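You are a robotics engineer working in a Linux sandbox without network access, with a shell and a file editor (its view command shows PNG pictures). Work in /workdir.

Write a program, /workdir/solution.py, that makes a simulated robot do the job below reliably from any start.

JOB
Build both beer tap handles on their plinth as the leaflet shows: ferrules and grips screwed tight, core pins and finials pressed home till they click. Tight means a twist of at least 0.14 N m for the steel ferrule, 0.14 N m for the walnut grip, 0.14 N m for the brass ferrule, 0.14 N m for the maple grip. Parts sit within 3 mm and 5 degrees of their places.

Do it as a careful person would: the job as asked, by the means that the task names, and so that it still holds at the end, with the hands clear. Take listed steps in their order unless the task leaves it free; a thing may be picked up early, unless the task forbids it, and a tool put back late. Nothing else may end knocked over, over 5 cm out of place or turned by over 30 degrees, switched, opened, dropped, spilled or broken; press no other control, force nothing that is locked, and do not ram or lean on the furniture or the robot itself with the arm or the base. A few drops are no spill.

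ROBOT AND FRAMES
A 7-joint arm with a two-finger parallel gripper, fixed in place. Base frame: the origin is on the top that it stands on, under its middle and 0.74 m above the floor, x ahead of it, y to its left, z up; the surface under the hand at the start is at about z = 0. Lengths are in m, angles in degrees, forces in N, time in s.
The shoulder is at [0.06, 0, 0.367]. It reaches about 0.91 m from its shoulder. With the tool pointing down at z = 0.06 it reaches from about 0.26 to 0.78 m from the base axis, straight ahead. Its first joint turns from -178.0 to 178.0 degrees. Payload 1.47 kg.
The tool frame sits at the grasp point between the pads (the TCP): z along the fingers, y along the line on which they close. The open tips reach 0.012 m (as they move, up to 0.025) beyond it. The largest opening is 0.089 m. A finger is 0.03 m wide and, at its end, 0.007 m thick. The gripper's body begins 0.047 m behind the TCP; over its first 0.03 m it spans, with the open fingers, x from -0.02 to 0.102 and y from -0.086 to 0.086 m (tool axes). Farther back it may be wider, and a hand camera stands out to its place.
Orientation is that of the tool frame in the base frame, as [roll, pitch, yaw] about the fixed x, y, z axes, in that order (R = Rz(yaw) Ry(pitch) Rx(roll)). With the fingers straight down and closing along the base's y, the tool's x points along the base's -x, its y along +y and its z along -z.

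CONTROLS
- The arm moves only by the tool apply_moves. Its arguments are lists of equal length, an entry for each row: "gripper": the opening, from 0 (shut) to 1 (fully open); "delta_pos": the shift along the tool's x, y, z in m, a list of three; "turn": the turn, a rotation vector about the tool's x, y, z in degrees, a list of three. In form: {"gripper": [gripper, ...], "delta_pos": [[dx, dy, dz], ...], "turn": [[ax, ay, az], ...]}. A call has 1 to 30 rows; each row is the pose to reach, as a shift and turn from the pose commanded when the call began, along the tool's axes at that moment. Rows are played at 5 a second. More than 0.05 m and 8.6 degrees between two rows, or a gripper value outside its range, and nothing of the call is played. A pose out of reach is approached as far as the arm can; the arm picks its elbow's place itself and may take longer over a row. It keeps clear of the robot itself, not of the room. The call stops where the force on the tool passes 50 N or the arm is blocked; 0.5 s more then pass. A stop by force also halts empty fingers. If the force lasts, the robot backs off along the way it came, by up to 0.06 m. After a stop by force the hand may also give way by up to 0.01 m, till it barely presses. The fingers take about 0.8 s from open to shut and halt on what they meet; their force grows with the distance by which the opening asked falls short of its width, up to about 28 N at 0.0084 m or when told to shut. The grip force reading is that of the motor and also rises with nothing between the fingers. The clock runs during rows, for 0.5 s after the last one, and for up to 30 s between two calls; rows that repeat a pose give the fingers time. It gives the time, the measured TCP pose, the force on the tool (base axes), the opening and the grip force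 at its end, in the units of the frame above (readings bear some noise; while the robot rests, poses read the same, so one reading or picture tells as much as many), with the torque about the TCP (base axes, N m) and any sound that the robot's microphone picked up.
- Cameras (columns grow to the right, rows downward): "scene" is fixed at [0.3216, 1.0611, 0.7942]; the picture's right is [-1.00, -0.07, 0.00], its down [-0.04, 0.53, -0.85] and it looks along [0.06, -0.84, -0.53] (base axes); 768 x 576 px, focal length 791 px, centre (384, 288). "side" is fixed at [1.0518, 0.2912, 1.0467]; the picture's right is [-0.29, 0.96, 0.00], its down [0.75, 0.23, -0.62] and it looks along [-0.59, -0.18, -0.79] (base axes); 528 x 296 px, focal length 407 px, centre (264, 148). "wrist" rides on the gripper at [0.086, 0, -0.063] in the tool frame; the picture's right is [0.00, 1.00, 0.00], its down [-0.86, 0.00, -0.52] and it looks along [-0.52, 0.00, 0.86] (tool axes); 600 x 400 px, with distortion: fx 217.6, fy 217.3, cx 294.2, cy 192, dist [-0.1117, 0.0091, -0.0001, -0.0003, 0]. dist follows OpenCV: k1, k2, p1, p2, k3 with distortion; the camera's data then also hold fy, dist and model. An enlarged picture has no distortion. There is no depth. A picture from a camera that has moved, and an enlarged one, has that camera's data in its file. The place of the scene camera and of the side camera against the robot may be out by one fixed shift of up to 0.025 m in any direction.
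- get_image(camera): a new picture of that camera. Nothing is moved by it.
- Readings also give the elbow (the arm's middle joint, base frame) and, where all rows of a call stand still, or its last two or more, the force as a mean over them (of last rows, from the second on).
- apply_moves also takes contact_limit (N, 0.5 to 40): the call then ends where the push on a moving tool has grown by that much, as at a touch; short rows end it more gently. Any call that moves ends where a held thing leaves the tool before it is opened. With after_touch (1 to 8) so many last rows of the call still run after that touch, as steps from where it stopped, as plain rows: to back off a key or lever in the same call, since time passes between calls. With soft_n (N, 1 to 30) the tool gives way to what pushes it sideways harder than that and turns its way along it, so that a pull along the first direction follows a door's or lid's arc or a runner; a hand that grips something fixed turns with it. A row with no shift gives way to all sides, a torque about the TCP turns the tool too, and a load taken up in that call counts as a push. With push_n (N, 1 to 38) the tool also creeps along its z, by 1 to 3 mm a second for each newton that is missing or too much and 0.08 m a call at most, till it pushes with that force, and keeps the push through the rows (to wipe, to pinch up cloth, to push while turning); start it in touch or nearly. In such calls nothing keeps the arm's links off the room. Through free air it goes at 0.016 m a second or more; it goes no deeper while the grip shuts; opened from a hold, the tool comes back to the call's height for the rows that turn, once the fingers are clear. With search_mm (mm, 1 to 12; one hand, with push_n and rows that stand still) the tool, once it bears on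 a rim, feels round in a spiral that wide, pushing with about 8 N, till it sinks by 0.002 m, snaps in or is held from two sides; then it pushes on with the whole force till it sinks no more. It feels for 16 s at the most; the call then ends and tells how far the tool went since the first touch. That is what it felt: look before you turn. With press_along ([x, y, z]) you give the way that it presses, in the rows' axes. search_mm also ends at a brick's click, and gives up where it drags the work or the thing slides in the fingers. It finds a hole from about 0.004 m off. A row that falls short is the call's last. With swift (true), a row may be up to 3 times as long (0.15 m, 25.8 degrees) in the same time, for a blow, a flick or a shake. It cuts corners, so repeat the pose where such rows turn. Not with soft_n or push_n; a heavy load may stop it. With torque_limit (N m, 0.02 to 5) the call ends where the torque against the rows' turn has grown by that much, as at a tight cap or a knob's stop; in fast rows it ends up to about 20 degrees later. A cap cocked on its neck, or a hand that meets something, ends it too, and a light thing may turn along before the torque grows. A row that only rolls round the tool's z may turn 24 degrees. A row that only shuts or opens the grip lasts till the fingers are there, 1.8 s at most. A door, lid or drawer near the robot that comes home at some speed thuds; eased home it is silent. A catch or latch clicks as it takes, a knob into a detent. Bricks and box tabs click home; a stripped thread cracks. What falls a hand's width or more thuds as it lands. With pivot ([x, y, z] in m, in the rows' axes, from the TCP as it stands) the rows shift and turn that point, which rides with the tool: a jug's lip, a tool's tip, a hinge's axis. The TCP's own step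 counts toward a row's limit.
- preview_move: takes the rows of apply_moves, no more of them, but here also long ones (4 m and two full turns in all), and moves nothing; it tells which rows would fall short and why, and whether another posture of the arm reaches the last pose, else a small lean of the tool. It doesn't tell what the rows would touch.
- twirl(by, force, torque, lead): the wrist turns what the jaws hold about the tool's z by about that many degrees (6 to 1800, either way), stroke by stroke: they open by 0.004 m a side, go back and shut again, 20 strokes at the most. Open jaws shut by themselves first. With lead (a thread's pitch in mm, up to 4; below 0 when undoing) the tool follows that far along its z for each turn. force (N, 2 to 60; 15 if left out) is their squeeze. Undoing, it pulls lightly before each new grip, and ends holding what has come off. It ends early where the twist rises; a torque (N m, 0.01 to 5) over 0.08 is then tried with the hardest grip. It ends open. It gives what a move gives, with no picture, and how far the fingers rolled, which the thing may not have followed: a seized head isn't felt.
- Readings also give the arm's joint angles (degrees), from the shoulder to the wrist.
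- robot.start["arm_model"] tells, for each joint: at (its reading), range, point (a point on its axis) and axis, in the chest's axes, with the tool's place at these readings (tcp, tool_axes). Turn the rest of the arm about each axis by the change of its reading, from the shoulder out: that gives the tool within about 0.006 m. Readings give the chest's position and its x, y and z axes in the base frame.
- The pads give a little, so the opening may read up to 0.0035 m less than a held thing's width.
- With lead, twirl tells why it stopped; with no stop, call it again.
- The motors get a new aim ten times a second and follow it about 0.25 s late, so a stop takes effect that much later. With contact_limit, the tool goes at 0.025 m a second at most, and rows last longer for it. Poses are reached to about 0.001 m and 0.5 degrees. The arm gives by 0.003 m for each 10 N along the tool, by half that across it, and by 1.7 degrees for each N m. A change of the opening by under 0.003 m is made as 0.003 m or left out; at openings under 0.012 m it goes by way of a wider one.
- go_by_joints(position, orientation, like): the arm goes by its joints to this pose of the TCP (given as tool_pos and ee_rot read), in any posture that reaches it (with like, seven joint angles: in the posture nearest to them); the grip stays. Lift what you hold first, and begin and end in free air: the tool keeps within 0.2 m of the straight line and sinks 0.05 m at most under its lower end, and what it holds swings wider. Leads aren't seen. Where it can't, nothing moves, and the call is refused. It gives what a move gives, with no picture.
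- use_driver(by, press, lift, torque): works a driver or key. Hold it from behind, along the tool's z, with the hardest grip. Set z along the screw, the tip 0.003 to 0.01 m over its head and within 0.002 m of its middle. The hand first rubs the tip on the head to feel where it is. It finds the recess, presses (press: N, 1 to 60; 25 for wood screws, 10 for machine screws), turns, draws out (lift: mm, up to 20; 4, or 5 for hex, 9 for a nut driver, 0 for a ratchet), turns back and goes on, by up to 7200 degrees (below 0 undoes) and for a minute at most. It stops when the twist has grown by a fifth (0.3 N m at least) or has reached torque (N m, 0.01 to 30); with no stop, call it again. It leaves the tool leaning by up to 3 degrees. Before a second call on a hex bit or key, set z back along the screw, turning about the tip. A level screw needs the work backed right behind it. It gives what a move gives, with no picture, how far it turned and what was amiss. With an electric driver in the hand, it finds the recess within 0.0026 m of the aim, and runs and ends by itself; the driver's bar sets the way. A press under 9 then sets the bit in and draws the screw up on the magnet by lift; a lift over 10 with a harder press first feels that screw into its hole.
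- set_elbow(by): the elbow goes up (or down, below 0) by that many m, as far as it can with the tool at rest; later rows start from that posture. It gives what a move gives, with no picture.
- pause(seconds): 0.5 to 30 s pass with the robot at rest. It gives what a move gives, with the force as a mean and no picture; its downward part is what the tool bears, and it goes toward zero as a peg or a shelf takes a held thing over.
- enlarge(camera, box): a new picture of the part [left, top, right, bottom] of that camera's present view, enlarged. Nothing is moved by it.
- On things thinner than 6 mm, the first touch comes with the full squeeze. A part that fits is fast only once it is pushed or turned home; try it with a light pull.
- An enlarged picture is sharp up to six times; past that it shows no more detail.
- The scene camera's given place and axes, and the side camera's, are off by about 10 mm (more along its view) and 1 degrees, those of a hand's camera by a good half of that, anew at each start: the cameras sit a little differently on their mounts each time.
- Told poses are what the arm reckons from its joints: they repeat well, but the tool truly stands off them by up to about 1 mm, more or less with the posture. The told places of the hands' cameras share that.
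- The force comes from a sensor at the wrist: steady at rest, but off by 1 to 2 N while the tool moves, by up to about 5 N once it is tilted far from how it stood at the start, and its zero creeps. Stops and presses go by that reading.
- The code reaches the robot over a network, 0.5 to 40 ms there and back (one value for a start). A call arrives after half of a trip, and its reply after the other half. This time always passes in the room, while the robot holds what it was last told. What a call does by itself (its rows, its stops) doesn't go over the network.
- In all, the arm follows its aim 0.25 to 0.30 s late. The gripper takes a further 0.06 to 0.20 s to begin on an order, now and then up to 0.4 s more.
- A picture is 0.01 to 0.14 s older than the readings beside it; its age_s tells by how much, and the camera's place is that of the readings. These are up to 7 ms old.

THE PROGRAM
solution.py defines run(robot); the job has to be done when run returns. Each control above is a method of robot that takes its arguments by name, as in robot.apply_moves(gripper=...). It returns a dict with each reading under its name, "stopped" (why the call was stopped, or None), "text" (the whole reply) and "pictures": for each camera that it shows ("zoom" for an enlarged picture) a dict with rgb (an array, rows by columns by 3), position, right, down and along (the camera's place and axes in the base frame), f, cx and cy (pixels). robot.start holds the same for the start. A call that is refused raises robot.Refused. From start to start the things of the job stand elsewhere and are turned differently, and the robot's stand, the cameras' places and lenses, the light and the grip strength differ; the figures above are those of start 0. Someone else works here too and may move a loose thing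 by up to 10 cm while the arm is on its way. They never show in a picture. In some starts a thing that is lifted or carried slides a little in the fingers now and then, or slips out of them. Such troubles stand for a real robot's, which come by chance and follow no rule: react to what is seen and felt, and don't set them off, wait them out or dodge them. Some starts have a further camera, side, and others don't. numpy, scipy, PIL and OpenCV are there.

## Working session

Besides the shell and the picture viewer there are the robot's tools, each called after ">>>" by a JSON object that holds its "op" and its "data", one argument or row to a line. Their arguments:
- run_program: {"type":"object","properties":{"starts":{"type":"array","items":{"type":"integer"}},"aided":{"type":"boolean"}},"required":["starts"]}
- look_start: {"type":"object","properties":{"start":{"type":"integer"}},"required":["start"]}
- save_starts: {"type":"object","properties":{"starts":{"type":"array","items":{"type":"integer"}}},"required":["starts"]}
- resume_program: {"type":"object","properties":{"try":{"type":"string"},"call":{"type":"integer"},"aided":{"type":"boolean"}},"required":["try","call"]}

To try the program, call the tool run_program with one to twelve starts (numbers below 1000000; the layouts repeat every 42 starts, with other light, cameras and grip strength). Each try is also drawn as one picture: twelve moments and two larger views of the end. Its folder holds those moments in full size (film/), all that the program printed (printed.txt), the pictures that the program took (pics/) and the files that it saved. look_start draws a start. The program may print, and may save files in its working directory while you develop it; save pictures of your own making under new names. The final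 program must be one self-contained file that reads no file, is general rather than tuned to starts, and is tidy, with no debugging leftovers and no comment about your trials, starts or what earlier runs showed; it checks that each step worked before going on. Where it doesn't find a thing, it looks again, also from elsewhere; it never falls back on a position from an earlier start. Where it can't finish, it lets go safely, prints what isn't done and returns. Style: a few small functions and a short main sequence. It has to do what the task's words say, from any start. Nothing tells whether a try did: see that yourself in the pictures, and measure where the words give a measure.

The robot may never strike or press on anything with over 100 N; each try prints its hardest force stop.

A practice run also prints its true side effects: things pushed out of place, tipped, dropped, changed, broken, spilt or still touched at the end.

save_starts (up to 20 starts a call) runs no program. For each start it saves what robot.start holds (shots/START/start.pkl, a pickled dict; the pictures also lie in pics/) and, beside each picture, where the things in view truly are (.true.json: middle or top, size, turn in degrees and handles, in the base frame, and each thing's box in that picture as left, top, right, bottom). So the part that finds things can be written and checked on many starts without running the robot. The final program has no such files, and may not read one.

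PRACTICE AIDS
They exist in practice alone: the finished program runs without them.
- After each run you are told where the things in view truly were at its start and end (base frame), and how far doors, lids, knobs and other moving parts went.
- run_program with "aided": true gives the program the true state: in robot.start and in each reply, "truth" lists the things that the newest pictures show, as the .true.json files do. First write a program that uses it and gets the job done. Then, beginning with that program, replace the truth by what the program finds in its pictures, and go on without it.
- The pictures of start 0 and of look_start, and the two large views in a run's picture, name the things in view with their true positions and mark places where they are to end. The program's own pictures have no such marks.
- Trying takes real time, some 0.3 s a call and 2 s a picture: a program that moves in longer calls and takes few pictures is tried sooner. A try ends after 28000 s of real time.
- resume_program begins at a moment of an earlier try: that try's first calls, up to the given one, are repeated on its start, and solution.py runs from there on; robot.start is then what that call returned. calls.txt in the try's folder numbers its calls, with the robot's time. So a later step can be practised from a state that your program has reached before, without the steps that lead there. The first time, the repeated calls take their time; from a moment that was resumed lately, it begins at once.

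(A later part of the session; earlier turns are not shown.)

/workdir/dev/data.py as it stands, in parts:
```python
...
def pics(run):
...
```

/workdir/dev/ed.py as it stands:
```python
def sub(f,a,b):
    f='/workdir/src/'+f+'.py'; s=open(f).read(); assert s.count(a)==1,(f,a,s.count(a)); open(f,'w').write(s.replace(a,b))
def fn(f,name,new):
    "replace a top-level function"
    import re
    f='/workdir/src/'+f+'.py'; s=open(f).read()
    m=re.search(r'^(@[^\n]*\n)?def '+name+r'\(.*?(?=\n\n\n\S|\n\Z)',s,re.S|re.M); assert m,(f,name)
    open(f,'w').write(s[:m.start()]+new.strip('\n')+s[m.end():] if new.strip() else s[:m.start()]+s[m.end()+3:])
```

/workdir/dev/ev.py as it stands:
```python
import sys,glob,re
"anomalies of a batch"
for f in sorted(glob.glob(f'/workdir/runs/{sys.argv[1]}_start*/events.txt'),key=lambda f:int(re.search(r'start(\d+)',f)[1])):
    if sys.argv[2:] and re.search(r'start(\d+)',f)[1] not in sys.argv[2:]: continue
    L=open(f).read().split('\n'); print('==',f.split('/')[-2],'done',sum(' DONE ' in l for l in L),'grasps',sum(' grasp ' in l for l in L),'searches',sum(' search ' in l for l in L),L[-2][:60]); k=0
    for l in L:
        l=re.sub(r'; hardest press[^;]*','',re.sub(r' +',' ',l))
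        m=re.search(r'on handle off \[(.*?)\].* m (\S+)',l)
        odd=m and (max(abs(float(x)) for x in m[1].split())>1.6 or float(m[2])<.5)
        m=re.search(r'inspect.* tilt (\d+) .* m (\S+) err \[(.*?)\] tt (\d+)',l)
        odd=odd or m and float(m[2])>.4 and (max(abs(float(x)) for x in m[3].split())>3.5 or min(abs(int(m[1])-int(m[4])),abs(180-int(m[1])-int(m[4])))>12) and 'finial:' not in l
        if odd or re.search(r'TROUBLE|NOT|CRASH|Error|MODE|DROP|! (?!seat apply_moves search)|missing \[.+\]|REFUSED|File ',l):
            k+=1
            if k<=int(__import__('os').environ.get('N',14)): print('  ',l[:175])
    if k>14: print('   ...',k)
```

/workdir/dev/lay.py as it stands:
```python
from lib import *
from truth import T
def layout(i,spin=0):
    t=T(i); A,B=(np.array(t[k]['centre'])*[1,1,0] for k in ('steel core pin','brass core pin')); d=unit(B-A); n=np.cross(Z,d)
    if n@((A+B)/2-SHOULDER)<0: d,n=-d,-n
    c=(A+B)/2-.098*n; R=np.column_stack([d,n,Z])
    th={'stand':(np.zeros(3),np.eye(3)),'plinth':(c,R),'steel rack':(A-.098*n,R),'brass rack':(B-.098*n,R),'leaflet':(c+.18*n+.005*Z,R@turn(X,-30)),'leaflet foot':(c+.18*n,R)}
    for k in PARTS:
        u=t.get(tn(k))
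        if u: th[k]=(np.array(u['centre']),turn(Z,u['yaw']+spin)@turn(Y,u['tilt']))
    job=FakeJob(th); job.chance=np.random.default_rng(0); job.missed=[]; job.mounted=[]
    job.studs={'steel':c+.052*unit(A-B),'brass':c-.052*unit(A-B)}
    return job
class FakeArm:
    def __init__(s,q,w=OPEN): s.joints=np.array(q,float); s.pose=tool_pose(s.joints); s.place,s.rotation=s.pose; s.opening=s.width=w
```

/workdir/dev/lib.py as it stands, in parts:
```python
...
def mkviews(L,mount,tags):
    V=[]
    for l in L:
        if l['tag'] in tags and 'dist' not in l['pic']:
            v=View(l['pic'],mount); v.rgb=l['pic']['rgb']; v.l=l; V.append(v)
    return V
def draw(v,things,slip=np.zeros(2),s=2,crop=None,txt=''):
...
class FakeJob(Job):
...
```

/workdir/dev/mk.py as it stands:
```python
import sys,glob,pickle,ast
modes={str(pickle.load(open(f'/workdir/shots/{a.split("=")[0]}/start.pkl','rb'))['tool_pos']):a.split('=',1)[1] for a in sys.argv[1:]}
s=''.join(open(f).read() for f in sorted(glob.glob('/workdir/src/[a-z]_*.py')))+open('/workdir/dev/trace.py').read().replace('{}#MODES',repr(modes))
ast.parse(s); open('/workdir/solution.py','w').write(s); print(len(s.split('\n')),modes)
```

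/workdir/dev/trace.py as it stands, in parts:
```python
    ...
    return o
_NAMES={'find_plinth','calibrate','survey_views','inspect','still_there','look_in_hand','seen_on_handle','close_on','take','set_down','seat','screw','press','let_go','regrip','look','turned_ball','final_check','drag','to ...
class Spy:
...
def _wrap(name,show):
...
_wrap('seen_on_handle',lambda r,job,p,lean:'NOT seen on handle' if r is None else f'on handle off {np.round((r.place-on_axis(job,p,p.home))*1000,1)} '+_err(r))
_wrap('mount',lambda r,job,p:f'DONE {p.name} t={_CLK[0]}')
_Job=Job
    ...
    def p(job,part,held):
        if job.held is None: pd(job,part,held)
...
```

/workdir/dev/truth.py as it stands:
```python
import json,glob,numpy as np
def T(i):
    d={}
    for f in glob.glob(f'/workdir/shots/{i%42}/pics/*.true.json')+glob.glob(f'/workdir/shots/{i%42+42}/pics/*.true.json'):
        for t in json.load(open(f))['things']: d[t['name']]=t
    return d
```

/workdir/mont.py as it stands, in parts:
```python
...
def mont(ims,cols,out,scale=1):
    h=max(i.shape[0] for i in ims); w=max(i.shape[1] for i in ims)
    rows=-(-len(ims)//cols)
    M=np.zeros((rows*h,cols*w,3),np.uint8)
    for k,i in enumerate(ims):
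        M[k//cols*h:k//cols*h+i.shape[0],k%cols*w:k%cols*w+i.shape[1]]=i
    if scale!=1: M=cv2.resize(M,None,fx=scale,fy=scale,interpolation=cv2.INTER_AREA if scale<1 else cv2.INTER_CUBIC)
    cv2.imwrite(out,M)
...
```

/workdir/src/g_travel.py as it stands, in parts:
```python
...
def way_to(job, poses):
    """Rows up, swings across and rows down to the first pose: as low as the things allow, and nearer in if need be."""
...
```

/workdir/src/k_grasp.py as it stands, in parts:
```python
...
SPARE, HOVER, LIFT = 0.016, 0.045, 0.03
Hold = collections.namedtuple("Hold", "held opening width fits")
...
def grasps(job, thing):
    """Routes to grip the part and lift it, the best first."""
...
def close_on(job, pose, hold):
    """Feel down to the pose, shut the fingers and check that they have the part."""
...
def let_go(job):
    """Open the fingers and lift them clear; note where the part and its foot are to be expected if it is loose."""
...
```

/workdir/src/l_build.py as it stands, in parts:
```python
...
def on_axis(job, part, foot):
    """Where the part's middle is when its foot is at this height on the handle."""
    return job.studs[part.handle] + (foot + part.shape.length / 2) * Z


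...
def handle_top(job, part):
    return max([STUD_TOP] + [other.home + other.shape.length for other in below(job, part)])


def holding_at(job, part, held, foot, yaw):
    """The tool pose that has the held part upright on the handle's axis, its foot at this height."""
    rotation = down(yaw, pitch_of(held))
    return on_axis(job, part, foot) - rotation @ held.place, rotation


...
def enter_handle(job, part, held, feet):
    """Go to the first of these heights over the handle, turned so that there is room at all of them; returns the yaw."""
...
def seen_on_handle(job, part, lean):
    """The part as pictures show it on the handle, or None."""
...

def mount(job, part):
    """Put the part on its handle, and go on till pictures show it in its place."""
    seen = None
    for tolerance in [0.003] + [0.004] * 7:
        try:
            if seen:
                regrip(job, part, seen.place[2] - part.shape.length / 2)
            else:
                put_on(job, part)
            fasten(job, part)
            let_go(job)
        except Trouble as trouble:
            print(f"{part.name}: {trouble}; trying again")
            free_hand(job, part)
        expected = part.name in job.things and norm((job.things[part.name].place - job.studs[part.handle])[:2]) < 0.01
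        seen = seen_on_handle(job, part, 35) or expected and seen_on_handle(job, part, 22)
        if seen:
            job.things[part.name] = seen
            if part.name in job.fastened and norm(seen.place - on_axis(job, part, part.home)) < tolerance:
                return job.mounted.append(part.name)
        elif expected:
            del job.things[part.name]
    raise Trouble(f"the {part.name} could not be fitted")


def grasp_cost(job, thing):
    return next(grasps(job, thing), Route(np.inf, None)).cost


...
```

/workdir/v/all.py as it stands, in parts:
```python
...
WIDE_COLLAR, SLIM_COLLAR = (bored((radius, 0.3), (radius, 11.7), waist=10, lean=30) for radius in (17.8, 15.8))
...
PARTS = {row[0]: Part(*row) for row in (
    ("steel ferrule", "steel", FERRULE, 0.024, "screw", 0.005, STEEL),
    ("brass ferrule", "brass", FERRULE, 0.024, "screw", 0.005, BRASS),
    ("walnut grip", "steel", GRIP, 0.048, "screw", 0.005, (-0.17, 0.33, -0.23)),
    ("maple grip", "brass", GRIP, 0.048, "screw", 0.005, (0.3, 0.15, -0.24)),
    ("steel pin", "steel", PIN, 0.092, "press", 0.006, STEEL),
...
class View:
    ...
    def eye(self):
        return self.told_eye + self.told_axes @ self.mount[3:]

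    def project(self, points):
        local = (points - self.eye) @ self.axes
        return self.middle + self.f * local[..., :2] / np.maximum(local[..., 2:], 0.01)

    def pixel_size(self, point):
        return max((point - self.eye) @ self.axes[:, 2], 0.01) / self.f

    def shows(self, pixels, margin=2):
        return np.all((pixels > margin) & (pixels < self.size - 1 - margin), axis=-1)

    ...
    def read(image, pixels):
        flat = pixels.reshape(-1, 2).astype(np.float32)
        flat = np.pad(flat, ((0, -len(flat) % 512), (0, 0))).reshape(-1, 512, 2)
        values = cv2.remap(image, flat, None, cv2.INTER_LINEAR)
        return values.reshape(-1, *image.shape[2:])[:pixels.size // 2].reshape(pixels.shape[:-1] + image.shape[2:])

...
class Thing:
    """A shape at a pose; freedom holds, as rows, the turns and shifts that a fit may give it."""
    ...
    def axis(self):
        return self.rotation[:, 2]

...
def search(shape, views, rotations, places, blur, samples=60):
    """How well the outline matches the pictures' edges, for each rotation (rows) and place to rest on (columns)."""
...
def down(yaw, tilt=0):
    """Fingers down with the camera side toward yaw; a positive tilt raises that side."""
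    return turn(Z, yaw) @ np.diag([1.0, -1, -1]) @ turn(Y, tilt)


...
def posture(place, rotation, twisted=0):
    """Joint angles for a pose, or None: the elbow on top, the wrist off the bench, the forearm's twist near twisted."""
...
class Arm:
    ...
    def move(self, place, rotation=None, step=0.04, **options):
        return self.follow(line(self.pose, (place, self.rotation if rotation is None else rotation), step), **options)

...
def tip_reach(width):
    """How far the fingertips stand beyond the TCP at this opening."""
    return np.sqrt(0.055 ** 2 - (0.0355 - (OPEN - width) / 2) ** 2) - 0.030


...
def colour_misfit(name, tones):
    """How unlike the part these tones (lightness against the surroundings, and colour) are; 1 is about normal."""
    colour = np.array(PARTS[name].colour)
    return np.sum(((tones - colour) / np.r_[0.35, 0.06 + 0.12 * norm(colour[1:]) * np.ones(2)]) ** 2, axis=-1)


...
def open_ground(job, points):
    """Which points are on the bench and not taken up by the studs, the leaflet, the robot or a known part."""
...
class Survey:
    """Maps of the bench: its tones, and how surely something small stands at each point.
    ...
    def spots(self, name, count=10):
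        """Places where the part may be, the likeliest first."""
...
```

```bash
cd /workdir && cat > v/e6.py <<'E'
import re,glob,numpy as np,sys
R=[]
for f in sorted(sum((glob.glob(f'runs/{p}_start*/events.txt') for p in sys.argv[1:]),[])):
    d={}
    for l in open(f):
        m=re.search(r'on handle off \[(.*?)\] (.*?) at \[(.*?)\].* err \[(.*?)\] tt (\d+)',l)
        if m: d[m[2]]=[np.array(m[k].split(),float)[:2] for k in (1,3,4)]
    for a,b,c,e in (('steel ferrule','walnut grip','steel finial','white collar'),('brass ferrule','maple grip','brass finial','blue collar')):
        if c in d:
            es=d[a][2]-d[a][0]; R.append([es,d[a][2],d[b][2],d[c][2],d[e][2]])
R=np.array(R); rms=lambda v:np.sqrt((v**2).sum(1).mean()).round(2)
print(len(R),'rms err: studs, ferrule, grip, finial, collar',[rms(R[:,k]) for k in range(5)])
print('finial - studs',rms(R[:,3]-R[:,0]),'- ferrule',rms(R[:,3]-R[:,1]),'- grip',rms(R[:,3]-R[:,2]),'- mean',rms(R[:,3]-R[:,:3].mean(1)),'max',np.linalg.norm(R[:,3]-R[:,0],axis=1).max())
print('collar - studs',rms(R[:,4]-R[:,0]),'- grip',rms(R[:,4]-R[:,2]))
E
python3 v/e6.py '02[4-8]'
```

```text
28 rms err: studs, ferrule, grip, finial, collar [np.float64(1.53), np.float64(1.5), np.float64(1.43), np.float64(1.34), np.float64(1.47)]
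finial - studs 0.82 - ferrule 0.74 - grip 0.71 - mean 0.71 max 1.5652475842498528
collar - studs 0.74 - grip 0.63
```

```bash
cd /workdir && cat > v/ed3.py <<'E'
import sys; sys.path.insert(0,'dev')
from ed import *
fn('l_build','regrip','''
def regrip(job, part, foot, aside=0):
    """Grip the part that is on the handle, with the fingers round the handle's axis or that far aside."""
    shape = part.shape
    width, deep = 2 * shape.radius, min(0.013, shape.waist + shape.length / 2 - 0.004)
    held = Thing(part.name, shape, (tip_reach(width) - deep + shape.waist) * Z, down(0).T)
    job.arm.opening = width + SPARE
    yaw = enter_handle(job, part, held, [max(foot + HOVER, handle_top(job, part) + 0.01), foot])
    place, rotation = holding_at(job, part, held, foot, yaw)
    close_on(job, (place + aside, rotation), Hold(held, width + SPARE, width, True))
''')
sub('l_build','''def grasp_cost(''','''def straighten(job, finial):
    """A pin can rock in its bore: draw a leaning handle's finial, and the stack with it, onto the axis."""
    for _ in range(2):
        aside = (job.things[finial.name].place - job.studs[finial.handle]) * [1, 1, 0]
        if norm(aside) < 0.0013:
            return
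        with contextlib.suppress(Trouble):
            regrip(job, finial, finial.home, aside)
            job.arm.move(job.arm.place - aside)
        let_go(job)
        job.things[finial.name] = seen_on_handle(job, finial, 35) or job.things[finial.name]


def grasp_cost(''')
sub('l_build','''            mount(job, part)
        print(''','''            mount(job, part)
        for name in ("steel finial", "brass finial"):
            straighten(job, PARTS[name])
        print(''')
E
python3 v/ed3.py; sed -i "s/'touch_off','make_room'}/'touch_off','make_room','straighten'}/" dev/trace.py
python3 - <<'E'
s=open('/workdir/dev/trace.py').read()
s=s.replace("_wrap('mount',","_wrap('straighten',lambda r,job,p:f'MODE straightened {p.name} off {np.round((job.things[p.name].place-on_axis(job,p,p.home))*1000,1)}')\n_wrap('mount',")
open('/workdir/dev/trace.py','w').write(s)
E
python3 dev/mk.py
```

```text
1768 {}
```

>>> {"op": "run_program", "data": {
  "starts": [10,1,2,3,18,22,32],
  "aided": true
}}

```text
start 10: the program ran to its end; ended at 1425 s after 743 calls; force stops 0; side effects: none; picture: runs/029_start10/film.png
truly, at the start (base frame, m): red collar middle [0.261, 0.029, 0.006], turned -147.0 degrees; white collar middle [0.101, 0.441, 0.006], turned -30.0 degrees; wooden barrel middle [0.339, 0.218, 0.021], turned -166.0 degrees; black collar middle [0.327, 0.484, 0.02], turned 148.0 degrees; blue collar middle [0.087, 0.368, 0.006], turned -14.0 degrees; wooden hop cone middle [0.423, 0.639, 0.021], turned 34.0 degrees; steel ferrule middle [0.188, 0.472, 0.013], turned -136.0 degrees; walnut grip middle [-0.11, 0.267, 0.016], turned -89.0 degrees; steel core pin middle [0.008, 0.281, 0.063], turned -136.0 degrees; steel finial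 middle [0.296, 0.267, 0.015], turned 174.0 degrees; brass ferrule middle [0.323, 0.314, 0.013], turned 68.0 degrees; maple grip middle [0.301, 0.654, 0.016], turned -99.0 degrees; brass core pin middle [0.325, 0.583, 0.063], turned -137.0 degrees; brass finial middle [0.501, 0.589, 0.016], turned 45.0 degrees
truly, at the end (base frame, m): red collar middle [0.185, 0.336, 0.116], turned -75.0 degrees; white collar middle [0.185, 0.335, 0.17], turned 40.0 degrees; wooden barrel middle [0.185, 0.336, 0.143], turned -118.0 degrees; black collar middle [0.258, 0.409, 0.116], turned 157.0 degrees; blue collar middle [0.258, 0.409, 0.17], turned -34.0 degrees; wooden hop cone middle [0.258, 0.409, 0.143], turned 39.0 degrees; steel ferrule middle [0.184, 0.336, 0.043], turned -175.0 degrees; walnut grip middle [0.184, 0.336, 0.079], turned -130.0 degrees; steel core pin middle [0.185, 0.336, 0.141], turned -164.0 degrees; steel finial middle [0.186, 0.336, 0.191], turned -164.0 degrees; brass ferrule middle [0.258, 0.409, 0.043], turned -176.0 degrees; maple grip middle [0.258, 0.409, 0.079], turned 136.0 degrees; brass core pin middle [0.258, 0.409, 0.141], turned -132.0 degrees; brass finial middle [0.258, 0.408, 0.193], turned 50.0 degrees; barrel handle rack middle [0.076, 0.21, 0.02], turned 44.0 degrees
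Both tap handles are built.

start 1: the program ran to its end; ended at 1877 s after 975 calls; force stops 0; side effects: none; picture: runs/029_start1/film.png
truly, at the start (base frame, m): red collar middle [0.365, 0.279, 0.006], turned -2.0 degrees; white collar middle [0.187, 0.167, 0.006], turned -123.0 degrees; wooden barrel middle [0.411, 0.105, 0.021], turned -81.0 degrees; black collar middle [0.322, -0.204, 0.015], turned -33.0 degrees; blue collar middle [0.388, -0.224, 0.006], turned 39.0 degrees; wooden hop cone middle [0.306, 0.069, 0.021], turned -122.0 degrees; steel ferrule middle [0.478, 0.241, 0.016], turned 134.0 degrees; walnut grip middle [0.491, 0.023, 0.015], turned 43.0 degrees; steel core pin middle [0.605, 0.039, 0.063], turned 45.0 degrees; steel finial middle [0.583, 0.22, 0.015], turned -119.0 degrees; brass ferrule middle [0.166, -0.312, 0.013], turned 80.0 degrees; maple grip middle [0.259, -0.09, 0.015], turned 156.0 degrees; brass core pin middle [0.286, -0.279, 0.063], turned 45.0 degrees; brass finial middle [0.315, -0.043, 0.016], turned -149.0 degrees; barrel handle rack middle [0.535, 0.108, 0.02], turned -135.0 degrees
truly, at the end (base frame, m): red collar middle [0.416, -0.018, 0.116], turned -49.0 degrees; white collar middle [0.416, -0.017, 0.17], turned -125.0 degrees; wooden barrel middle [0.416, -0.017, 0.143], turned -131.0 degrees; black collar middle [0.343, -0.091, 0.116], turned 85.0 degrees; blue collar middle [0.342, -0.091, 0.17], turned -2.0 degrees; wooden hop cone middle [0.342, -0.091, 0.143], turned -153.0 degrees; steel ferrule middle [0.416, -0.018, 0.043], turned 179.0 degrees; walnut grip middle [0.416, -0.018, 0.079], turned 89.0 degrees; steel finial middle [0.416, -0.017, 0.191], turned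 -142.0 degrees; brass ferrule middle [0.343, -0.091, 0.043], turned 89.0 degrees; maple grip middle [0.343, -0.091, 0.079], turned 112.0 degrees; brass finial middle [0.342, -0.09, 0.193], turned 58.0 degrees; tap handle leaflet middle [0.51, -0.302, 0.133], turned -135.0 degrees; hop handle rack middle [0.217, -0.21, 0.02], turned -135.0 degrees
steel ferrule: it slipped; trying again
steel ferrule: it slipped; trying again
walnut grip: it slipped; trying again
Both tap handles are built.

start 2: the program ran to its end; ended at 1462 s after 805 calls; force stops 0; side effects: none; picture: runs/029_start2/film.png
truly, at the start (base frame, m): red collar middle [0.033, 0.464, 0.006], turned -12.0 degrees; white collar middle [0.036, 0.368, 0.006], turned 105.0 degrees; wooden barrel middle [0.182, 0.278, 0.021], turned -63.0 degrees; black collar middle [0.398, -0.076, 0.006], turned 135.0 degrees; blue collar middle [0.384, 0.134, 0.02], turned 102.0 degrees; wooden hop cone middle [0.368, 0.352, 0.021], turned 57.0 degrees; steel ferrule middle [0.438, 0.242, 0.013], turned -176.0 degrees; walnut grip middle [0.248, 0.41, 0.015], turned -125.0 degrees; steel core pin middle [0.434, 0.503, 0.063], turned 87.0 degrees; steel finial middle [0.474, 0.554, 0.015], turned -87.0 degrees; brass ferrule middle [0.447, 0.17, 0.013], turned -34.0 degrees; maple grip middle [0.455, 0.018, 0.016], turned 153.0 degrees; brass core pin middle [0.373, 0.071, 0.063], turned 92.0 degrees; brass finial middle [0.19, 0.334, 0.016], turned -13.0 degrees; hop handle rack middle [0.275, 0.067, 0.02], turned -88.0 degrees; tap handle leaflet middle [0.582, 0.29, 0.133], turned -89.0 degrees
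truly, at the end (base frame, m): red collar middle [0.307, 0.332, 0.116], turned -51.0 degrees; white collar middle [0.307, 0.332, 0.17], turned 66.0 degrees; wooden barrel middle [0.307, 0.332, 0.143], turned -81.0 degrees; black collar middle [0.306, 0.228, 0.116], turned -172.0 degrees; blue collar middle [0.306, 0.228, 0.17], turned 108.0 degrees; wooden hop cone middle [0.306, 0.228, 0.143], turned 98.0 degrees; steel ferrule middle [0.307, 0.332, 0.043], turned 2.0 degrees; walnut grip middle [0.307, 0.332, 0.079], turned 145.0 degrees; steel core pin middle [0.307, 0.332, 0.141], turned 91.0 degrees; steel finial middle [0.307, 0.332, 0.191], turned -34.0 degrees; brass ferrule middle [0.307, 0.228, 0.043], turned 90.0 degrees; maple grip middle [0.307, 0.228, 0.079], turned -95.0 degrees; brass finial middle [0.307, 0.228, 0.193], turned -32.0 degrees; tap handle leaflet middle [0.582, 0.29, 0.133], turned -89.0 degrees; hop handle rack middle [0.275, 0.067, 0.02], turned -88.0 degrees
brass ferrule: it slipped; trying again
white collar: it slipped; trying again
Both tap handles are built.

start 3: the program ran to its end; ended at 1495 s after 717 calls; force stops 0; side effects: none; picture: runs/029_start3/film.png
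truly, at the start (base frame, m): red collar middle [0.649, 0.124, 0.006], turned 156.0 degrees; white collar middle [0.498, -0.111, 0.006], turned -24.0 degrees; wooden barrel middle [0.648, 0.024, 0.021], turned -47.0 degrees; black collar middle [0.093, -0.385, 0.006], turned -79.0 degrees; blue collar middle [0.212, -0.152, 0.006], turned -129.0 degrees; wooden hop cone middle [0.3, 0.081, 0.021], turned -70.0 degrees; steel ferrule middle [0.531, 0.12, 0.027], turned 139.0 degrees; walnut grip middle [0.464, -0.088, 0.016], turned -35.0 degrees; steel core pin middle [0.569, 0.003, 0.063], turned 45.0 degrees; steel finial middle [0.478, 0.152, 0.028], turned 70.0 degrees; brass ferrule middle [0.378, -0.267, 0.013], turned -155.0 degrees; maple grip middle [0.367, -0.156, 0.015], turned 129.0 degrees; brass core pin middle [0.263, -0.33, 0.063], turned 46.0 degrees; brass finial middle [0.257, -0.013, 0.016], turned 117.0 degrees; tap handle leaflet middle [0.554, -0.268, 0.133], turned -135.0 degrees; barrel handle rack middle [0.5, 0.073, 0.02], turned -135.0 degrees
truly, at the end (base frame, m): red collar middle [0.381, -0.053, 0.116], turned 139.0 degrees; white collar middle [0.38, -0.053, 0.17], turned -41.0 degrees; wooden barrel middle [0.381, -0.053, 0.143], turned -41.0 degrees; black collar middle [0.307, -0.127, 0.116], turned -17.0 degrees; blue collar middle [0.307, -0.127, 0.17], turned -23.0 degrees; wooden hop cone middle [0.307, -0.127, 0.143], turned -107.0 degrees; steel ferrule middle [0.381, -0.053, 0.043], turned -58.0 degrees; walnut grip middle [0.381, -0.053, 0.079], turned -22.0 degrees; steel core pin middle [0.381, -0.053, 0.141], turned 43.0 degrees; steel finial middle [0.38, -0.053, 0.191], turned 36.0 degrees; brass ferrule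 middle [0.308, -0.127, 0.043], turned -124.0 degrees; maple grip middle [0.308, -0.127, 0.079], turned 62.0 degrees; brass finial middle [0.307, -0.127, 0.193], turned 78.0 degrees; hop handle rack middle [0.192, -0.262, 0.02], turned -134.0 degrees; tap handle leaflet middle [0.554, -0.268, 0.133], turned -135.0 degrees
Both tap handles are built.

start 18: the program ran to its end; ended at 1506 s after 757 calls; force stops 0; side effects: none; picture: runs/029_start18/film.png
truly, at the start (base frame, m): red collar middle [0.257, 0.079, 0.006], turned 109.0 degrees; white collar middle [0.227, -0.016, 0.006], turned 26.0 degrees; wooden barrel middle [0.504, 0.022, 0.021], turned -60.0 degrees; black collar middle [0.081, -0.361, 0.006], turned -32.0 degrees; blue collar middle [0.319, -0.153, 0.006], turned -123.0 degrees; wooden hop cone middle [0.221, -0.351, 0.021], turned -129.0 degrees; steel ferrule middle [0.394, -0.101, 0.013], turned 31.0 degrees; walnut grip middle [0.367, 0.062, 0.015], turned 40.0 degrees; steel core pin middle [0.599, 0.073, 0.063], turned 58.0 degrees; steel finial middle [0.453, 0.2, 0.027], turned -166.0 degrees; brass ferrule middle [0.118, -0.309, 0.013], turned -165.0 degrees; maple grip middle [0.324, -0.228, 0.015], turned -23.0 degrees; brass core pin middle [0.212, -0.278, 0.063], turned 40.0 degrees; brass finial middle [0.187, 0.063, 0.016], turned -59.0 degrees; tap handle leaflet middle [0.499, -0.245, 0.133], turned -135.0 degrees; barrel handle rack middle [0.516, 0.124, 0.02], turned -122.0 degrees
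truly, at the end (base frame, m): red collar middle [0.346, -0.018, 0.116], turned 81.0 degrees; white collar middle [0.345, -0.018, 0.17], turned -25.0 degrees; wooden barrel middle [0.345, -0.018, 0.143], turned -124.0 degrees; black collar middle [0.272, -0.091, 0.116], turned 31.0 degrees; blue collar middle [0.272, -0.092, 0.17], turned -98.0 degrees; wooden hop cone middle [0.272, -0.092, 0.143], turned -92.0 degrees; steel ferrule middle [0.346, -0.018, 0.043], turned 118.0 degrees; walnut grip middle [0.346, -0.018, 0.079], turned 133.0 degrees; steel core pin middle [0.346, -0.018, 0.141], turned 42.0 degrees; steel finial middle [0.346, -0.018, 0.191], turned 165.0 degrees; brass ferrule middle [0.272, -0.091, 0.043], turned -18.0 degrees; maple grip middle [0.272, -0.091, 0.079], turned 53.0 degrees; brass finial middle [0.272, -0.092, 0.193], turned -99.0 degrees; hop handle rack middle [0.148, -0.203, 0.02], turned -140.0 degrees; tap handle leaflet middle [0.499, -0.245, 0.133], turned -135.0 degrees
Both tap handles are built.

start 22: the program ran to its end; ended at 1629 s after 746 calls; force stops 0; side effects: none; picture: runs/029_start22/film.png
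truly, at the start (base frame, m): red collar middle [0.329, -0.186, 0.008], turned 3.0 degrees; white collar middle [0.214, -0.223, 0.006], turned 132.0 degrees; wooden barrel middle [0.124, -0.294, 0.021], turned 63.0 degrees; black collar middle [0.452, -0.68, 0.006], turned -25.0 degrees; blue collar middle [0.41, -0.52, 0.006], turned -88.0 degrees; wooden hop cone middle [0.155, -0.472, 0.033], turned 77.0 degrees; steel ferrule middle [0.317, -0.07, 0.027], turned -179.0 degrees; walnut grip middle [0.437, -0.28, 0.016], turned 70.0 degrees; steel core pin middle [0.378, -0.08, 0.063], turned 85.0 degrees; steel finial middle [0.248, 0.017, 0.015], turned 143.0 degrees; brass ferrule middle [0.383, -0.225, 0.013], turned 103.0 degrees; maple grip middle [0.454, -0.444, 0.016], turned 10.0 degrees; brass core pin middle [0.329, -0.548, 0.063], turned 77.0 degrees; brass finial middle [0.365, -0.312, 0.016], turned -75.0 degrees; barrel handle rack middle [0.28, -0.072, 0.02], turned -95.0 degrees; tap handle leaflet middle [0.582, -0.316, 0.133], turned -89.0 degrees
truly, at the end (base frame, m): red collar middle [0.307, -0.268, 0.116], turned -134.0 degrees; white collar middle [0.214, -0.223, 0.006], turned 132.0 degrees; wooden barrel middle [0.307, -0.268, 0.143], turned 87.0 degrees; black collar middle [0.307, -0.372, 0.116], turned -5.0 degrees; blue collar middle [0.41, -0.52, 0.006], turned -88.0 degrees; wooden hop cone middle [0.307, -0.372, 0.143], turned 105.0 degrees; steel ferrule middle [0.307, -0.268, 0.043], turned 19.0 degrees; walnut grip middle [0.307, -0.268, 0.079], turned -161.0 degrees; steel core pin middle [0.307, -0.268, 0.142], turned 49.0 degrees; steel finial middle [0.248, 0.017, 0.015], turned 143.0 degrees; brass ferrule middle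 [0.307, -0.372, 0.043], turned -140.0 degrees; maple grip middle [0.307, -0.372, 0.079], turned -51.0 degrees; brass core pin middle [0.307, -0.372, 0.142], turned 82.0 degrees; brass finial middle [0.365, -0.312, 0.016], turned -75.0 degrees; barrel handle rack middle [0.28, -0.072, 0.02], turned -95.0 degrees
white collar: no way to get the hand there; trying again
white collar: no way to get the hand there; trying again
white collar: no way to get the hand there; trying again
white collar: no way to get the hand there; trying again
white collar: no way to get the hand there; trying again
white collar: no way to get the hand there; trying again
white collar: no way to get the hand there; trying again
white collar: no way to get the hand there; trying again
Stopped: the white collar could not be fitted. Not done: white collar, blue collar, steel finial, brass finial

start 32: the program ran to its end; ended at 1575 s after 852 calls; force stops 0; side effects: none; picture: runs/029_start32/film.png
truly, at the start (base frame, m): red collar middle [0.31, -0.244, 0.006], turned -128.0 degrees; white collar middle [0.409, 0.205, 0.02], turned -138.0 degrees; wooden barrel middle [0.506, 0.101, 0.021], turned 108.0 degrees; black collar middle [0.446, -0.133, 0.006], turned 158.0 degrees; blue collar middle [0.554, 0.034, 0.006], turned 38.0 degrees; wooden hop cone middle [0.732, -0.267, 0.021], turned -116.0 degrees; steel ferrule middle [0.275, 0.054, 0.025], turned -123.0 degrees; walnut grip middle [0.615, -0.019, 0.016], turned -173.0 degrees; steel core pin middle [0.437, 0.161, 0.063], turned 136.0 degrees; steel finial middle [0.322, 0.2, 0.015], turned -45.0 degrees; brass ferrule middle [0.824, -0.245, 0.013], turned -28.0 degrees; maple grip middle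 [0.389, -0.163, 0.016], turned 136.0 degrees; brass core pin middle [0.701, -0.166, 0.063], turned 138.0 degrees; brass finial middle [0.686, -0.103, 0.016], turned -58.0 degrees; hop handle rack middle [0.636, -0.239, 0.02], turned -42.0 degrees; barrel handle rack middle [0.369, 0.09, 0.02], turned -44.0 degrees
truly, at the end (base frame, m): red collar middle [0.477, -0.043, 0.116], turned -72.0 degrees; white collar middle [0.477, -0.043, 0.17], turned -111.0 degrees; wooden barrel middle [0.477, -0.043, 0.143], turned 153.0 degrees; black collar middle [0.551, -0.117, 0.116], turned -168.0 degrees; blue collar middle [0.551, -0.117, 0.17], turned 27.0 degrees; wooden hop cone middle [0.551, -0.117, 0.143], turned -84.0 degrees; steel ferrule middle [0.477, -0.043, 0.043], turned 129.0 degrees; walnut grip middle [0.477, -0.043, 0.079], turned 131.0 degrees; steel core pin middle [0.477, -0.043, 0.141], turned 129.0 degrees; steel finial middle [0.477, -0.043, 0.191], turned -39.0 degrees; brass ferrule middle [0.551, -0.117, 0.043], turned 93.0 degrees; maple grip middle [0.551, -0.117, 0.079], turned 35.0 degrees; brass finial middle [0.551, -0.116, 0.193], turned 62.0 degrees; hop handle rack middle [0.636, -0.239, 0.02], turned -42.0 degrees
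maple grip: it slipped; trying again
Both tap handles are built.
```

```bash
cd /workdir; N=8 python3 dev/ev.py 029; grep -n "DONE hop cone" runs/029_start22/log.txt; sed -n '/DONE hop cone/,$p' runs/029_start22/log.txt | head -20 | cut -c1-250
```

```text
== 029_start1 done 14 grasps 23 searches 5 975 END mem 385 cpu 334 t 1877.2
   156 ! set_down go_by_joints stopped: the held thing left the tool
   156 TROUBLE in enter it slipped
   156 TROUBLE in set_down it slipped
   164 NOT seen on handle
   246 ! take apply_moves stopped in row 6: the held thing left the tool
   246 TROUBLE in take it slipped
   254 NOT seen on handle
   404 ! set_down go_by_joints stopped: the held thing left the tool
   ... 15
== 029_start2 done 14 grasps 21 searches 1 805 END mem 406 cpu 173 t 1462.0
   236 ! take apply_moves stopped in row 5: the held thing left the tool
   236 TROUBLE in take it slipped
   244 NOT seen on handle
   607 ! seat go_by_joints heard: thud ; stopped: the held thing left the tool
   607 TROUBLE in enter it slipped
   607 TROUBLE in seat it slipped
   615 NOT seen on handle
   804 MODE straightened steel finial off [-0.3 0.5 1. ]
== 029_start3 done 14 grasps 19 searches 8 717 END mem 361 cpu 158 t 1494.6
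   474 on handle off [-1.7 -0. 0.9] brass pin at [ 305.1 -127.4 141.9] tilt 0 sc 0.65 m 0.78 err [-0.9 -0.4 -0.1] tt 2
   701 MODE straightened steel finial off [-0.3 -0.1 0.5]
   716 MODE straightened brass finial off [ 0.4 -1.1 0.8]
== 029_start10 done 14 grasps 20 searches 4 743 END mem 361 cpu 164 t 1424.7
   462 on handle off [ 0.3 -0.3 1.9] steel pin at [185.6 335.6 142.9] tilt 0 sc 0.74 m 0.87 err [ 0.6 -0.4 0.9] tt 0
   742 MODE straightened steel finial off [ 1. -0.2 1. ]
   742 MODE straightened brass finial off [-0.1 -0.9 1.2]
== 029_start18 done 14 grasps 20 searches 6 757 END mem 323 cpu 191 t 1505.7
   756 MODE straightened steel finial off [ 0.5 -0.1 0.8]
   756 MODE straightened brass finial off [ 0.8 -1. 0.7]
== 029_start22 done 10 grasps 16 searches 3 746 END mem 395 cpu 451 t 1629.4
   169 ! take apply_moves out of reach, approached as far as the arm can: row 5 (row 5: joint 4, 7 at its end (1 is at the shoulder); short by 0.006 m and 0.0 degrees)
   170 ! set_down apply_moves out of reach, approached as far as the arm can: row 1 (row 1: joint 4, 7 at its end (1 is at the shoulder); short by 0.033 m and 0.0 degrees)
   664 TROUBLE in enter no way to get the hand there
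   665 TROUBLE in enter no way to get the hand there
   665 TROUBLE in drag no way to get the hand there
   665 TROUBLE in take no way to get the hand there
   673 NOT seen on handle
   673 TROUBLE in enter no way to get the hand there
   ... 43
== 029_start32 done 14 grasps 22 searches 5 852 END mem 376 cpu 192 t 1575.3
   297 NOT still there walnut grip
   388 ! set_down go_by_joints stopped: the held thing left the tool
   388 TROUBLE in enter it slipped
   388 TROUBLE in set_down it slipped
   396 NOT seen on handle
   591 NOT still there red collar
   836 MODE straightened steel finial off [0.2 0.7 0.4]
   851 MODE straightened brass finial off [0.7 0.8 0.4]
714:## DONE hop cone t=1307.4
## DONE hop cone t=1307.4
## TROUBLE in enter no way to get the hand there
665 take/drag mv1   t 1335.2 [0.1278, -0.3583, 0.3181] [180.0, -8.7, -79.0] F [0.4, -0.5, 1.5] Tz -0.02 q [-77, -26, -2, 146, -1, 52, 1] w 0.0 | 
## TROUBLE in enter no way to get the hand there
## TROUBLE in drag no way to get the hand there
## TROUBLE in take no way to get the hand there
666 let_go mv1   t 1338.8 [0.1279, -0.3583, 0.318] [180.0, -8.7, -79.0] F [0.5, -0.5, 1.4] Tz -0.03 q [-77, -26, -2, 146, -1, 52, 1] w 0.0161 | 
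667 let_go mv4   t 1340.1 [0.1288, -0.3583, 0.3778] [180.0, -8.8, -79.0] F [0.8, -0.7, 1.0] Tz -0.03 q [-77, -29, -2, 138, -1, 62, 1] w 0.0161 | 
668 seen_on_handle/look go_by_joints  [-69, -19, 0, 129, 0, 75, 0] t 1341.2 [0.1871, -0.3353, 0.3646] [-179.8, 4.8, -69.1] F [1.4, -0.4, 1.3] Tz 0.01 q [-71, -19, 2, 129, 1, 75, -1] w 0.0161 | 
669 enlarge seen_on_handle
670 seen_on_handle/look go_by_joints  [-19, -44, 0, 150, 0, 72, 0] t 1343.0 [0.3159, -0.089, 0.3528] [179.6, -2.5, -19.1] F [1.0, -0.6, 1.3] Tz -0.01 q [-19, -44, 0, 150, 0, 72, 0] w 0.0161 | 
671 enlarge seen_on_handle
672 seen_on_handle/look go_by_joints  [-39, -4, 0, 114, 0, 75, 0] t 1344.6 [0.3998, -0.2722, 0.3649] [179.9, 5.0, -38.7] F [1.0, -0.3, 0.8] Tz 0.0 q [-37, -4, -2, 114, 0, 75, 0] w 0.0161 | 
673 enlarge seen_on_handle
## NOT seen on handle
## TROUBLE in enter no way to get the hand there
674 take/drag mv1   t 1369.1 [0.4007, -0.2716, 0.3648] [179.8, 4.9, -38.6] F [0.6, -0.3, 0.8] Tz 0.0 q [-36, -4, -2, 114, 0, 75, 0] w 0.0 | 
## TROUBLE in enter no way to get the hand there
## TROUBLE in drag no way to get the hand there
## TROUBLE in take no way to get the hand there
```

View /workdir/runs/029_start22/film.png

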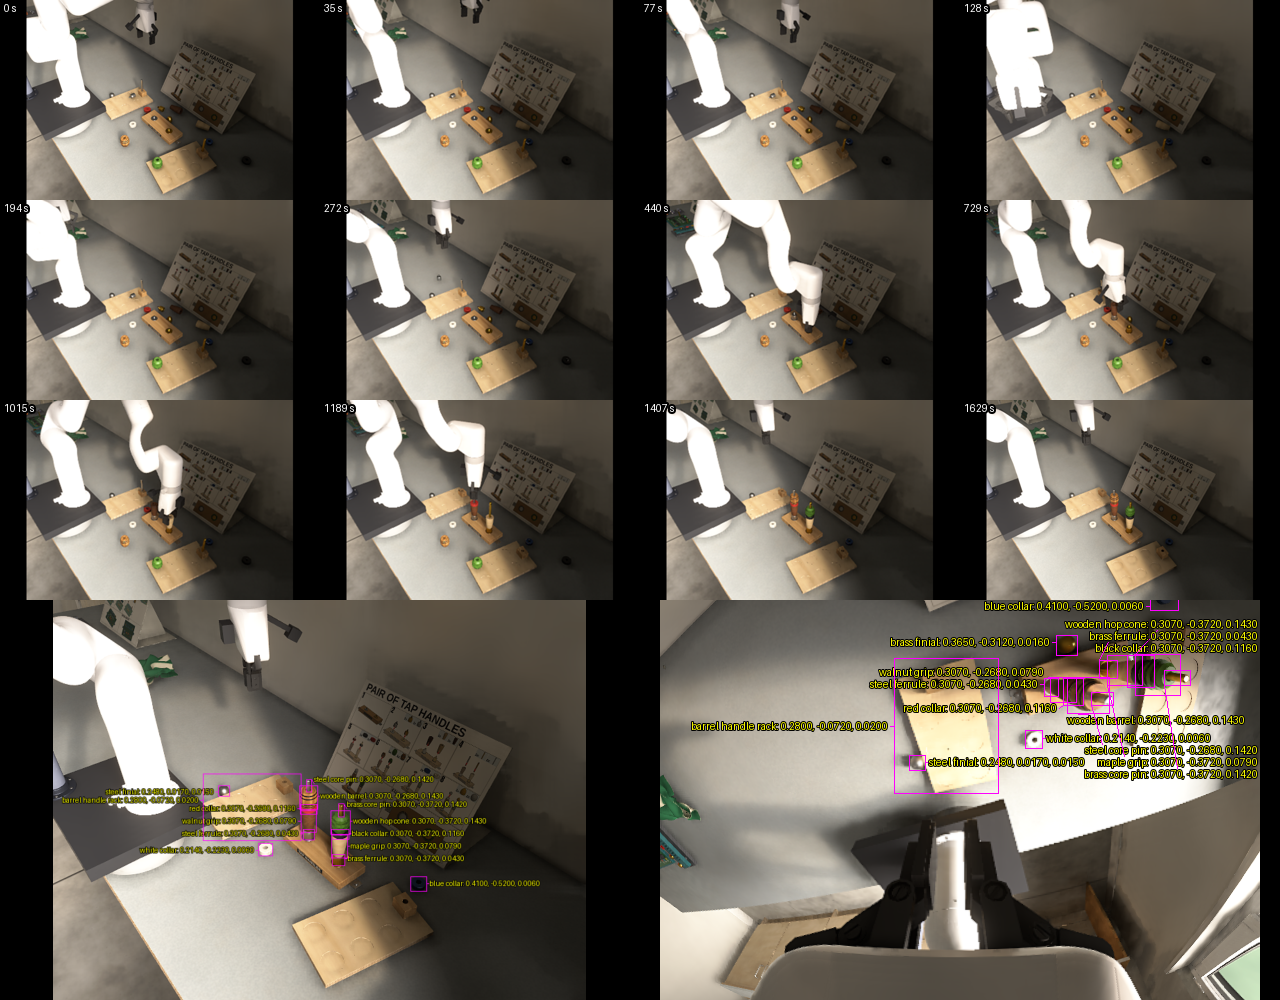

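```bash
cd /workdir && grep -n "white collar" runs/029_start22/events.txt | head; cat > v/e3.py <<'E'
import sys; sys.path.insert(0,'dev')
from lay import *
L=pics('029_start22'); l=L[-1]
job=FakeJob(l['things']); job.missed=[]; job.chance=np.random.default_rng(0); job.studs=l['studs']; job.mounted=l['mounted']
for n,t in job.things.items(): print(n,t.place,t.axis.round(2))
job.arm=FakeArm([-77,-26,-2,146,-1,52,1],.048)
room=job.room()
for k,r in zip(range(6),grasps(job,job.things['white collar'])): print(round(r.cost,1),r.poses[1][0],np.round(posture(*r.poses[1])),bool(way_to(job,r.poses)))
E
python3 v/e3.py
```

```text
13:131 inspect white collar: steel finial at [249.2  16.1  15.9] tilt 0 sc 0.70 m 0.66 err [ 1.2 -0.9  0.9] tt 0
14:138 inspect white collar: white collar at [ 306.3 -431.6   14.9] tilt 69 sc 0.31 m 0.27 err [  92.3 -208.6    8.9] tt 0
15:144 inspect white collar: steel ferrule at [318.  -70.7  27.6] tilt 89 sc 0.60 m 0.57 err [ 1.  -0.7  0.6] tt 90
16:150 inspect white collar: white collar at [596.5 -97.1   9.6] tilt 65 sc 0.33 m 0.28 err [382.5 125.9   3.6] tt 0
17:156 inspect white collar: white collar at [ 300.9 -208.2   17.5] tilt 67 sc 0.28 m -0.08 err [86.9 14.8 11.5] tt 0
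18:162 inspect white collar: white collar at [ 492.7 -503.2   18. ] tilt 86 sc 0.32 m 0.00 err [ 278.7 -280.2   12. ] tt 0
132:745 TROUBLE in mount the white collar could not be fitted
stand [0. 0. 0.] [0. 0. 1.]
plinth [ 0.3069 -0.3206  0.    ] [0. 0. 1.]
steel rack [ 0.2809 -0.0719  0.    ] [0. 0. 1.]
brass rack [ 0.2331 -0.5272  0.    ] [0. 0. 1.]
leaflet [ 0.4859 -0.3181  0.0065] [0.5  0.01 0.87]
leaflet foot [ 0.4859 -0.3181  0.    ] [ 0. -0.  1.]
blue collar [ 0.4096 -0.5204  0.0062] [0. 0. 1.]
brass finial [ 0.3652 -0.3127  0.0179] [0. 0. 1.]
steel finial [0.2492 0.0161 0.0159] [0. 0. 1.]
white collar [ 0.5965 -0.0971  0.0096] [-0.04 -0.91  0.42]
steel ferrule [ 0.3074 -0.2685  0.0434] [0. 0. 1.]
brass ferrule [ 0.3075 -0.3724  0.043 ] [0. 0. 1.]
walnut grip [ 0.3075 -0.2687  0.0804] [0. 0. 1.]
maple grip [ 0.3075 -0.3725  0.0801] [0. 0. 1.]
steel pin [ 0.3067 -0.2673  0.1423] [0. 0. 1.]
brass pin [ 0.3071 -0.3723  0.1422] [0. 0. 1.]
red collar [ 0.3076 -0.2691  0.1166] [0. 0. 1.]
black collar [ 0.3075 -0.3726  0.1163] [0. 0. 1.]
barrel [ 0.3078 -0.2687  0.1441] [0. 0. 1.]
hop cone [ 0.3071 -0.3726  0.1438] [0. 0. 1.]
```

```bash
cd /workdir && cat dev/p5.py; cat > v/e7.py <<'E'
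import sys; sys.path.insert(0,'dev')
from lay import *
L=pics('029_start22'); S=[l for l in L if l['tag']=='survey_views']; print(len(S),[l['n'] for l in S])
l=[x for x in L if x['n']==131][0]
job=FakeJob(l['things']); job.first_detail=None; job.grey=l['grey']
V=mkviews(S,l['mount'].copy(),['survey_views']); sv=Survey(job,V)
P=np.array([.214,-.223,0]); i=norm((sv.points-P)[:,:2],axis=1).argmin()
near=norm((sv.points-P)[:,:2],axis=1)<.015
print('tones',sv.tones[near].mean(0)-job.grey,'blob',sv.blob[near].max(),'max',(sv.blob*open_ground(job,sv.points)).max(), colour_misfit('white collar',sv.tones[near]-job.grey).mean())
print(np.round(sv.spots('white collar'),3))
ims=[draw(v,[Thing('w',SLIM_COLLAR,P+.006*Z,np.eye(3))][:1],s=1,crop=.06) for v in V if v.shows(v.project(P),20)]
for v,k in zip([v for v in V if v.shows(v.project(P),20)],range(len(ims))):
    c=v.project(P); h=.06/v.pixel_size(P); ims[k]=cv2.warpAffine(v.rgb[...,::-1],np.array([[100/h,0,100-c[0]*100/h],[0,100/h,100-c[1]*100/h]]),(200,200))
mont(ims,6,'v/a.png')
b=(sv.blob*open_ground(job,sv.points)).reshape(sv.sheet).T[::-1]; t=sv.tones[:,0].reshape(sv.sheet).T[::-1]
im=np.vstack([np.clip(b/b.max()*400,0,255),np.clip(t*200+128,0,255)]).astype(np.uint8); cv2.imwrite('v/b.png',cv2.resize(im,None,fx=2.5,fy=2.5))
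E
python3 v/e7.py
```

```text
from lib import *
def last(run,name,nmax=9999,k=3,tag='inspect'):
    "the last inspection views that show the part near their middle"
    A=[l for l in pics(run) if tag in l['tag'] and l['n']<=nmax]; out=[]
    for l in A[::-1]:
        u=[u for u in l['truth'] or [] if u['name']==tn(name)]
        if u:
            v=mkviews([l],l['mount'].copy(),[l['tag']])[0]; P=np.array(u[0]['centre'])
            if norm(v.project(P)-v.size/2)<110: v.P=P; v.u=u[0]; out.append(v)
        if len(out)==k: break
    return out
def crop(v,P,h,n=300):
    px=v.project(P); h=h/v.pixel_size(P); s=n/2/h
    return cv2.warpAffine(v.rgb[...,::-1],np.array([[s,0,n/2-px[0]*s],[0,s,n/2-px[1]*s]]),(n,n),flags=cv2.INTER_CUBIC)
if __name__=='__main__':
    ims=[crop(v,v.P,.08,400) for v in last('023_start14','maple grip')]+[crop(v,v.P,.07,400) for v in last('023_start9','brass ferrule',450)]
    mont(ims,3,'v/a.png')
18 [18, 20, 22, 24, 26, 28, 30, 32, 34, 36, 38, 40, 42, 44, 46, 48, 50, 52]
tones [ 0.0196 -0.067   0.0347] blob 0.08460276573896408 max 0.12327048182487488 5.828538127340466
[[ 0.248  0.014  0.015]
 [ 0.303 -0.437  0.022]
 [ 0.326 -0.068  0.028]
 [ 0.607 -0.078  0.015]
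 [ 0.299 -0.206  0.022]
 [ 0.491 -0.516  0.015]
 [ 0.136 -0.442  0.015]
 [ 0.389 -0.144  0.015]
 [ 0.182  0.002  0.015]
 [ 0.13  -0.038  0.015]]
```

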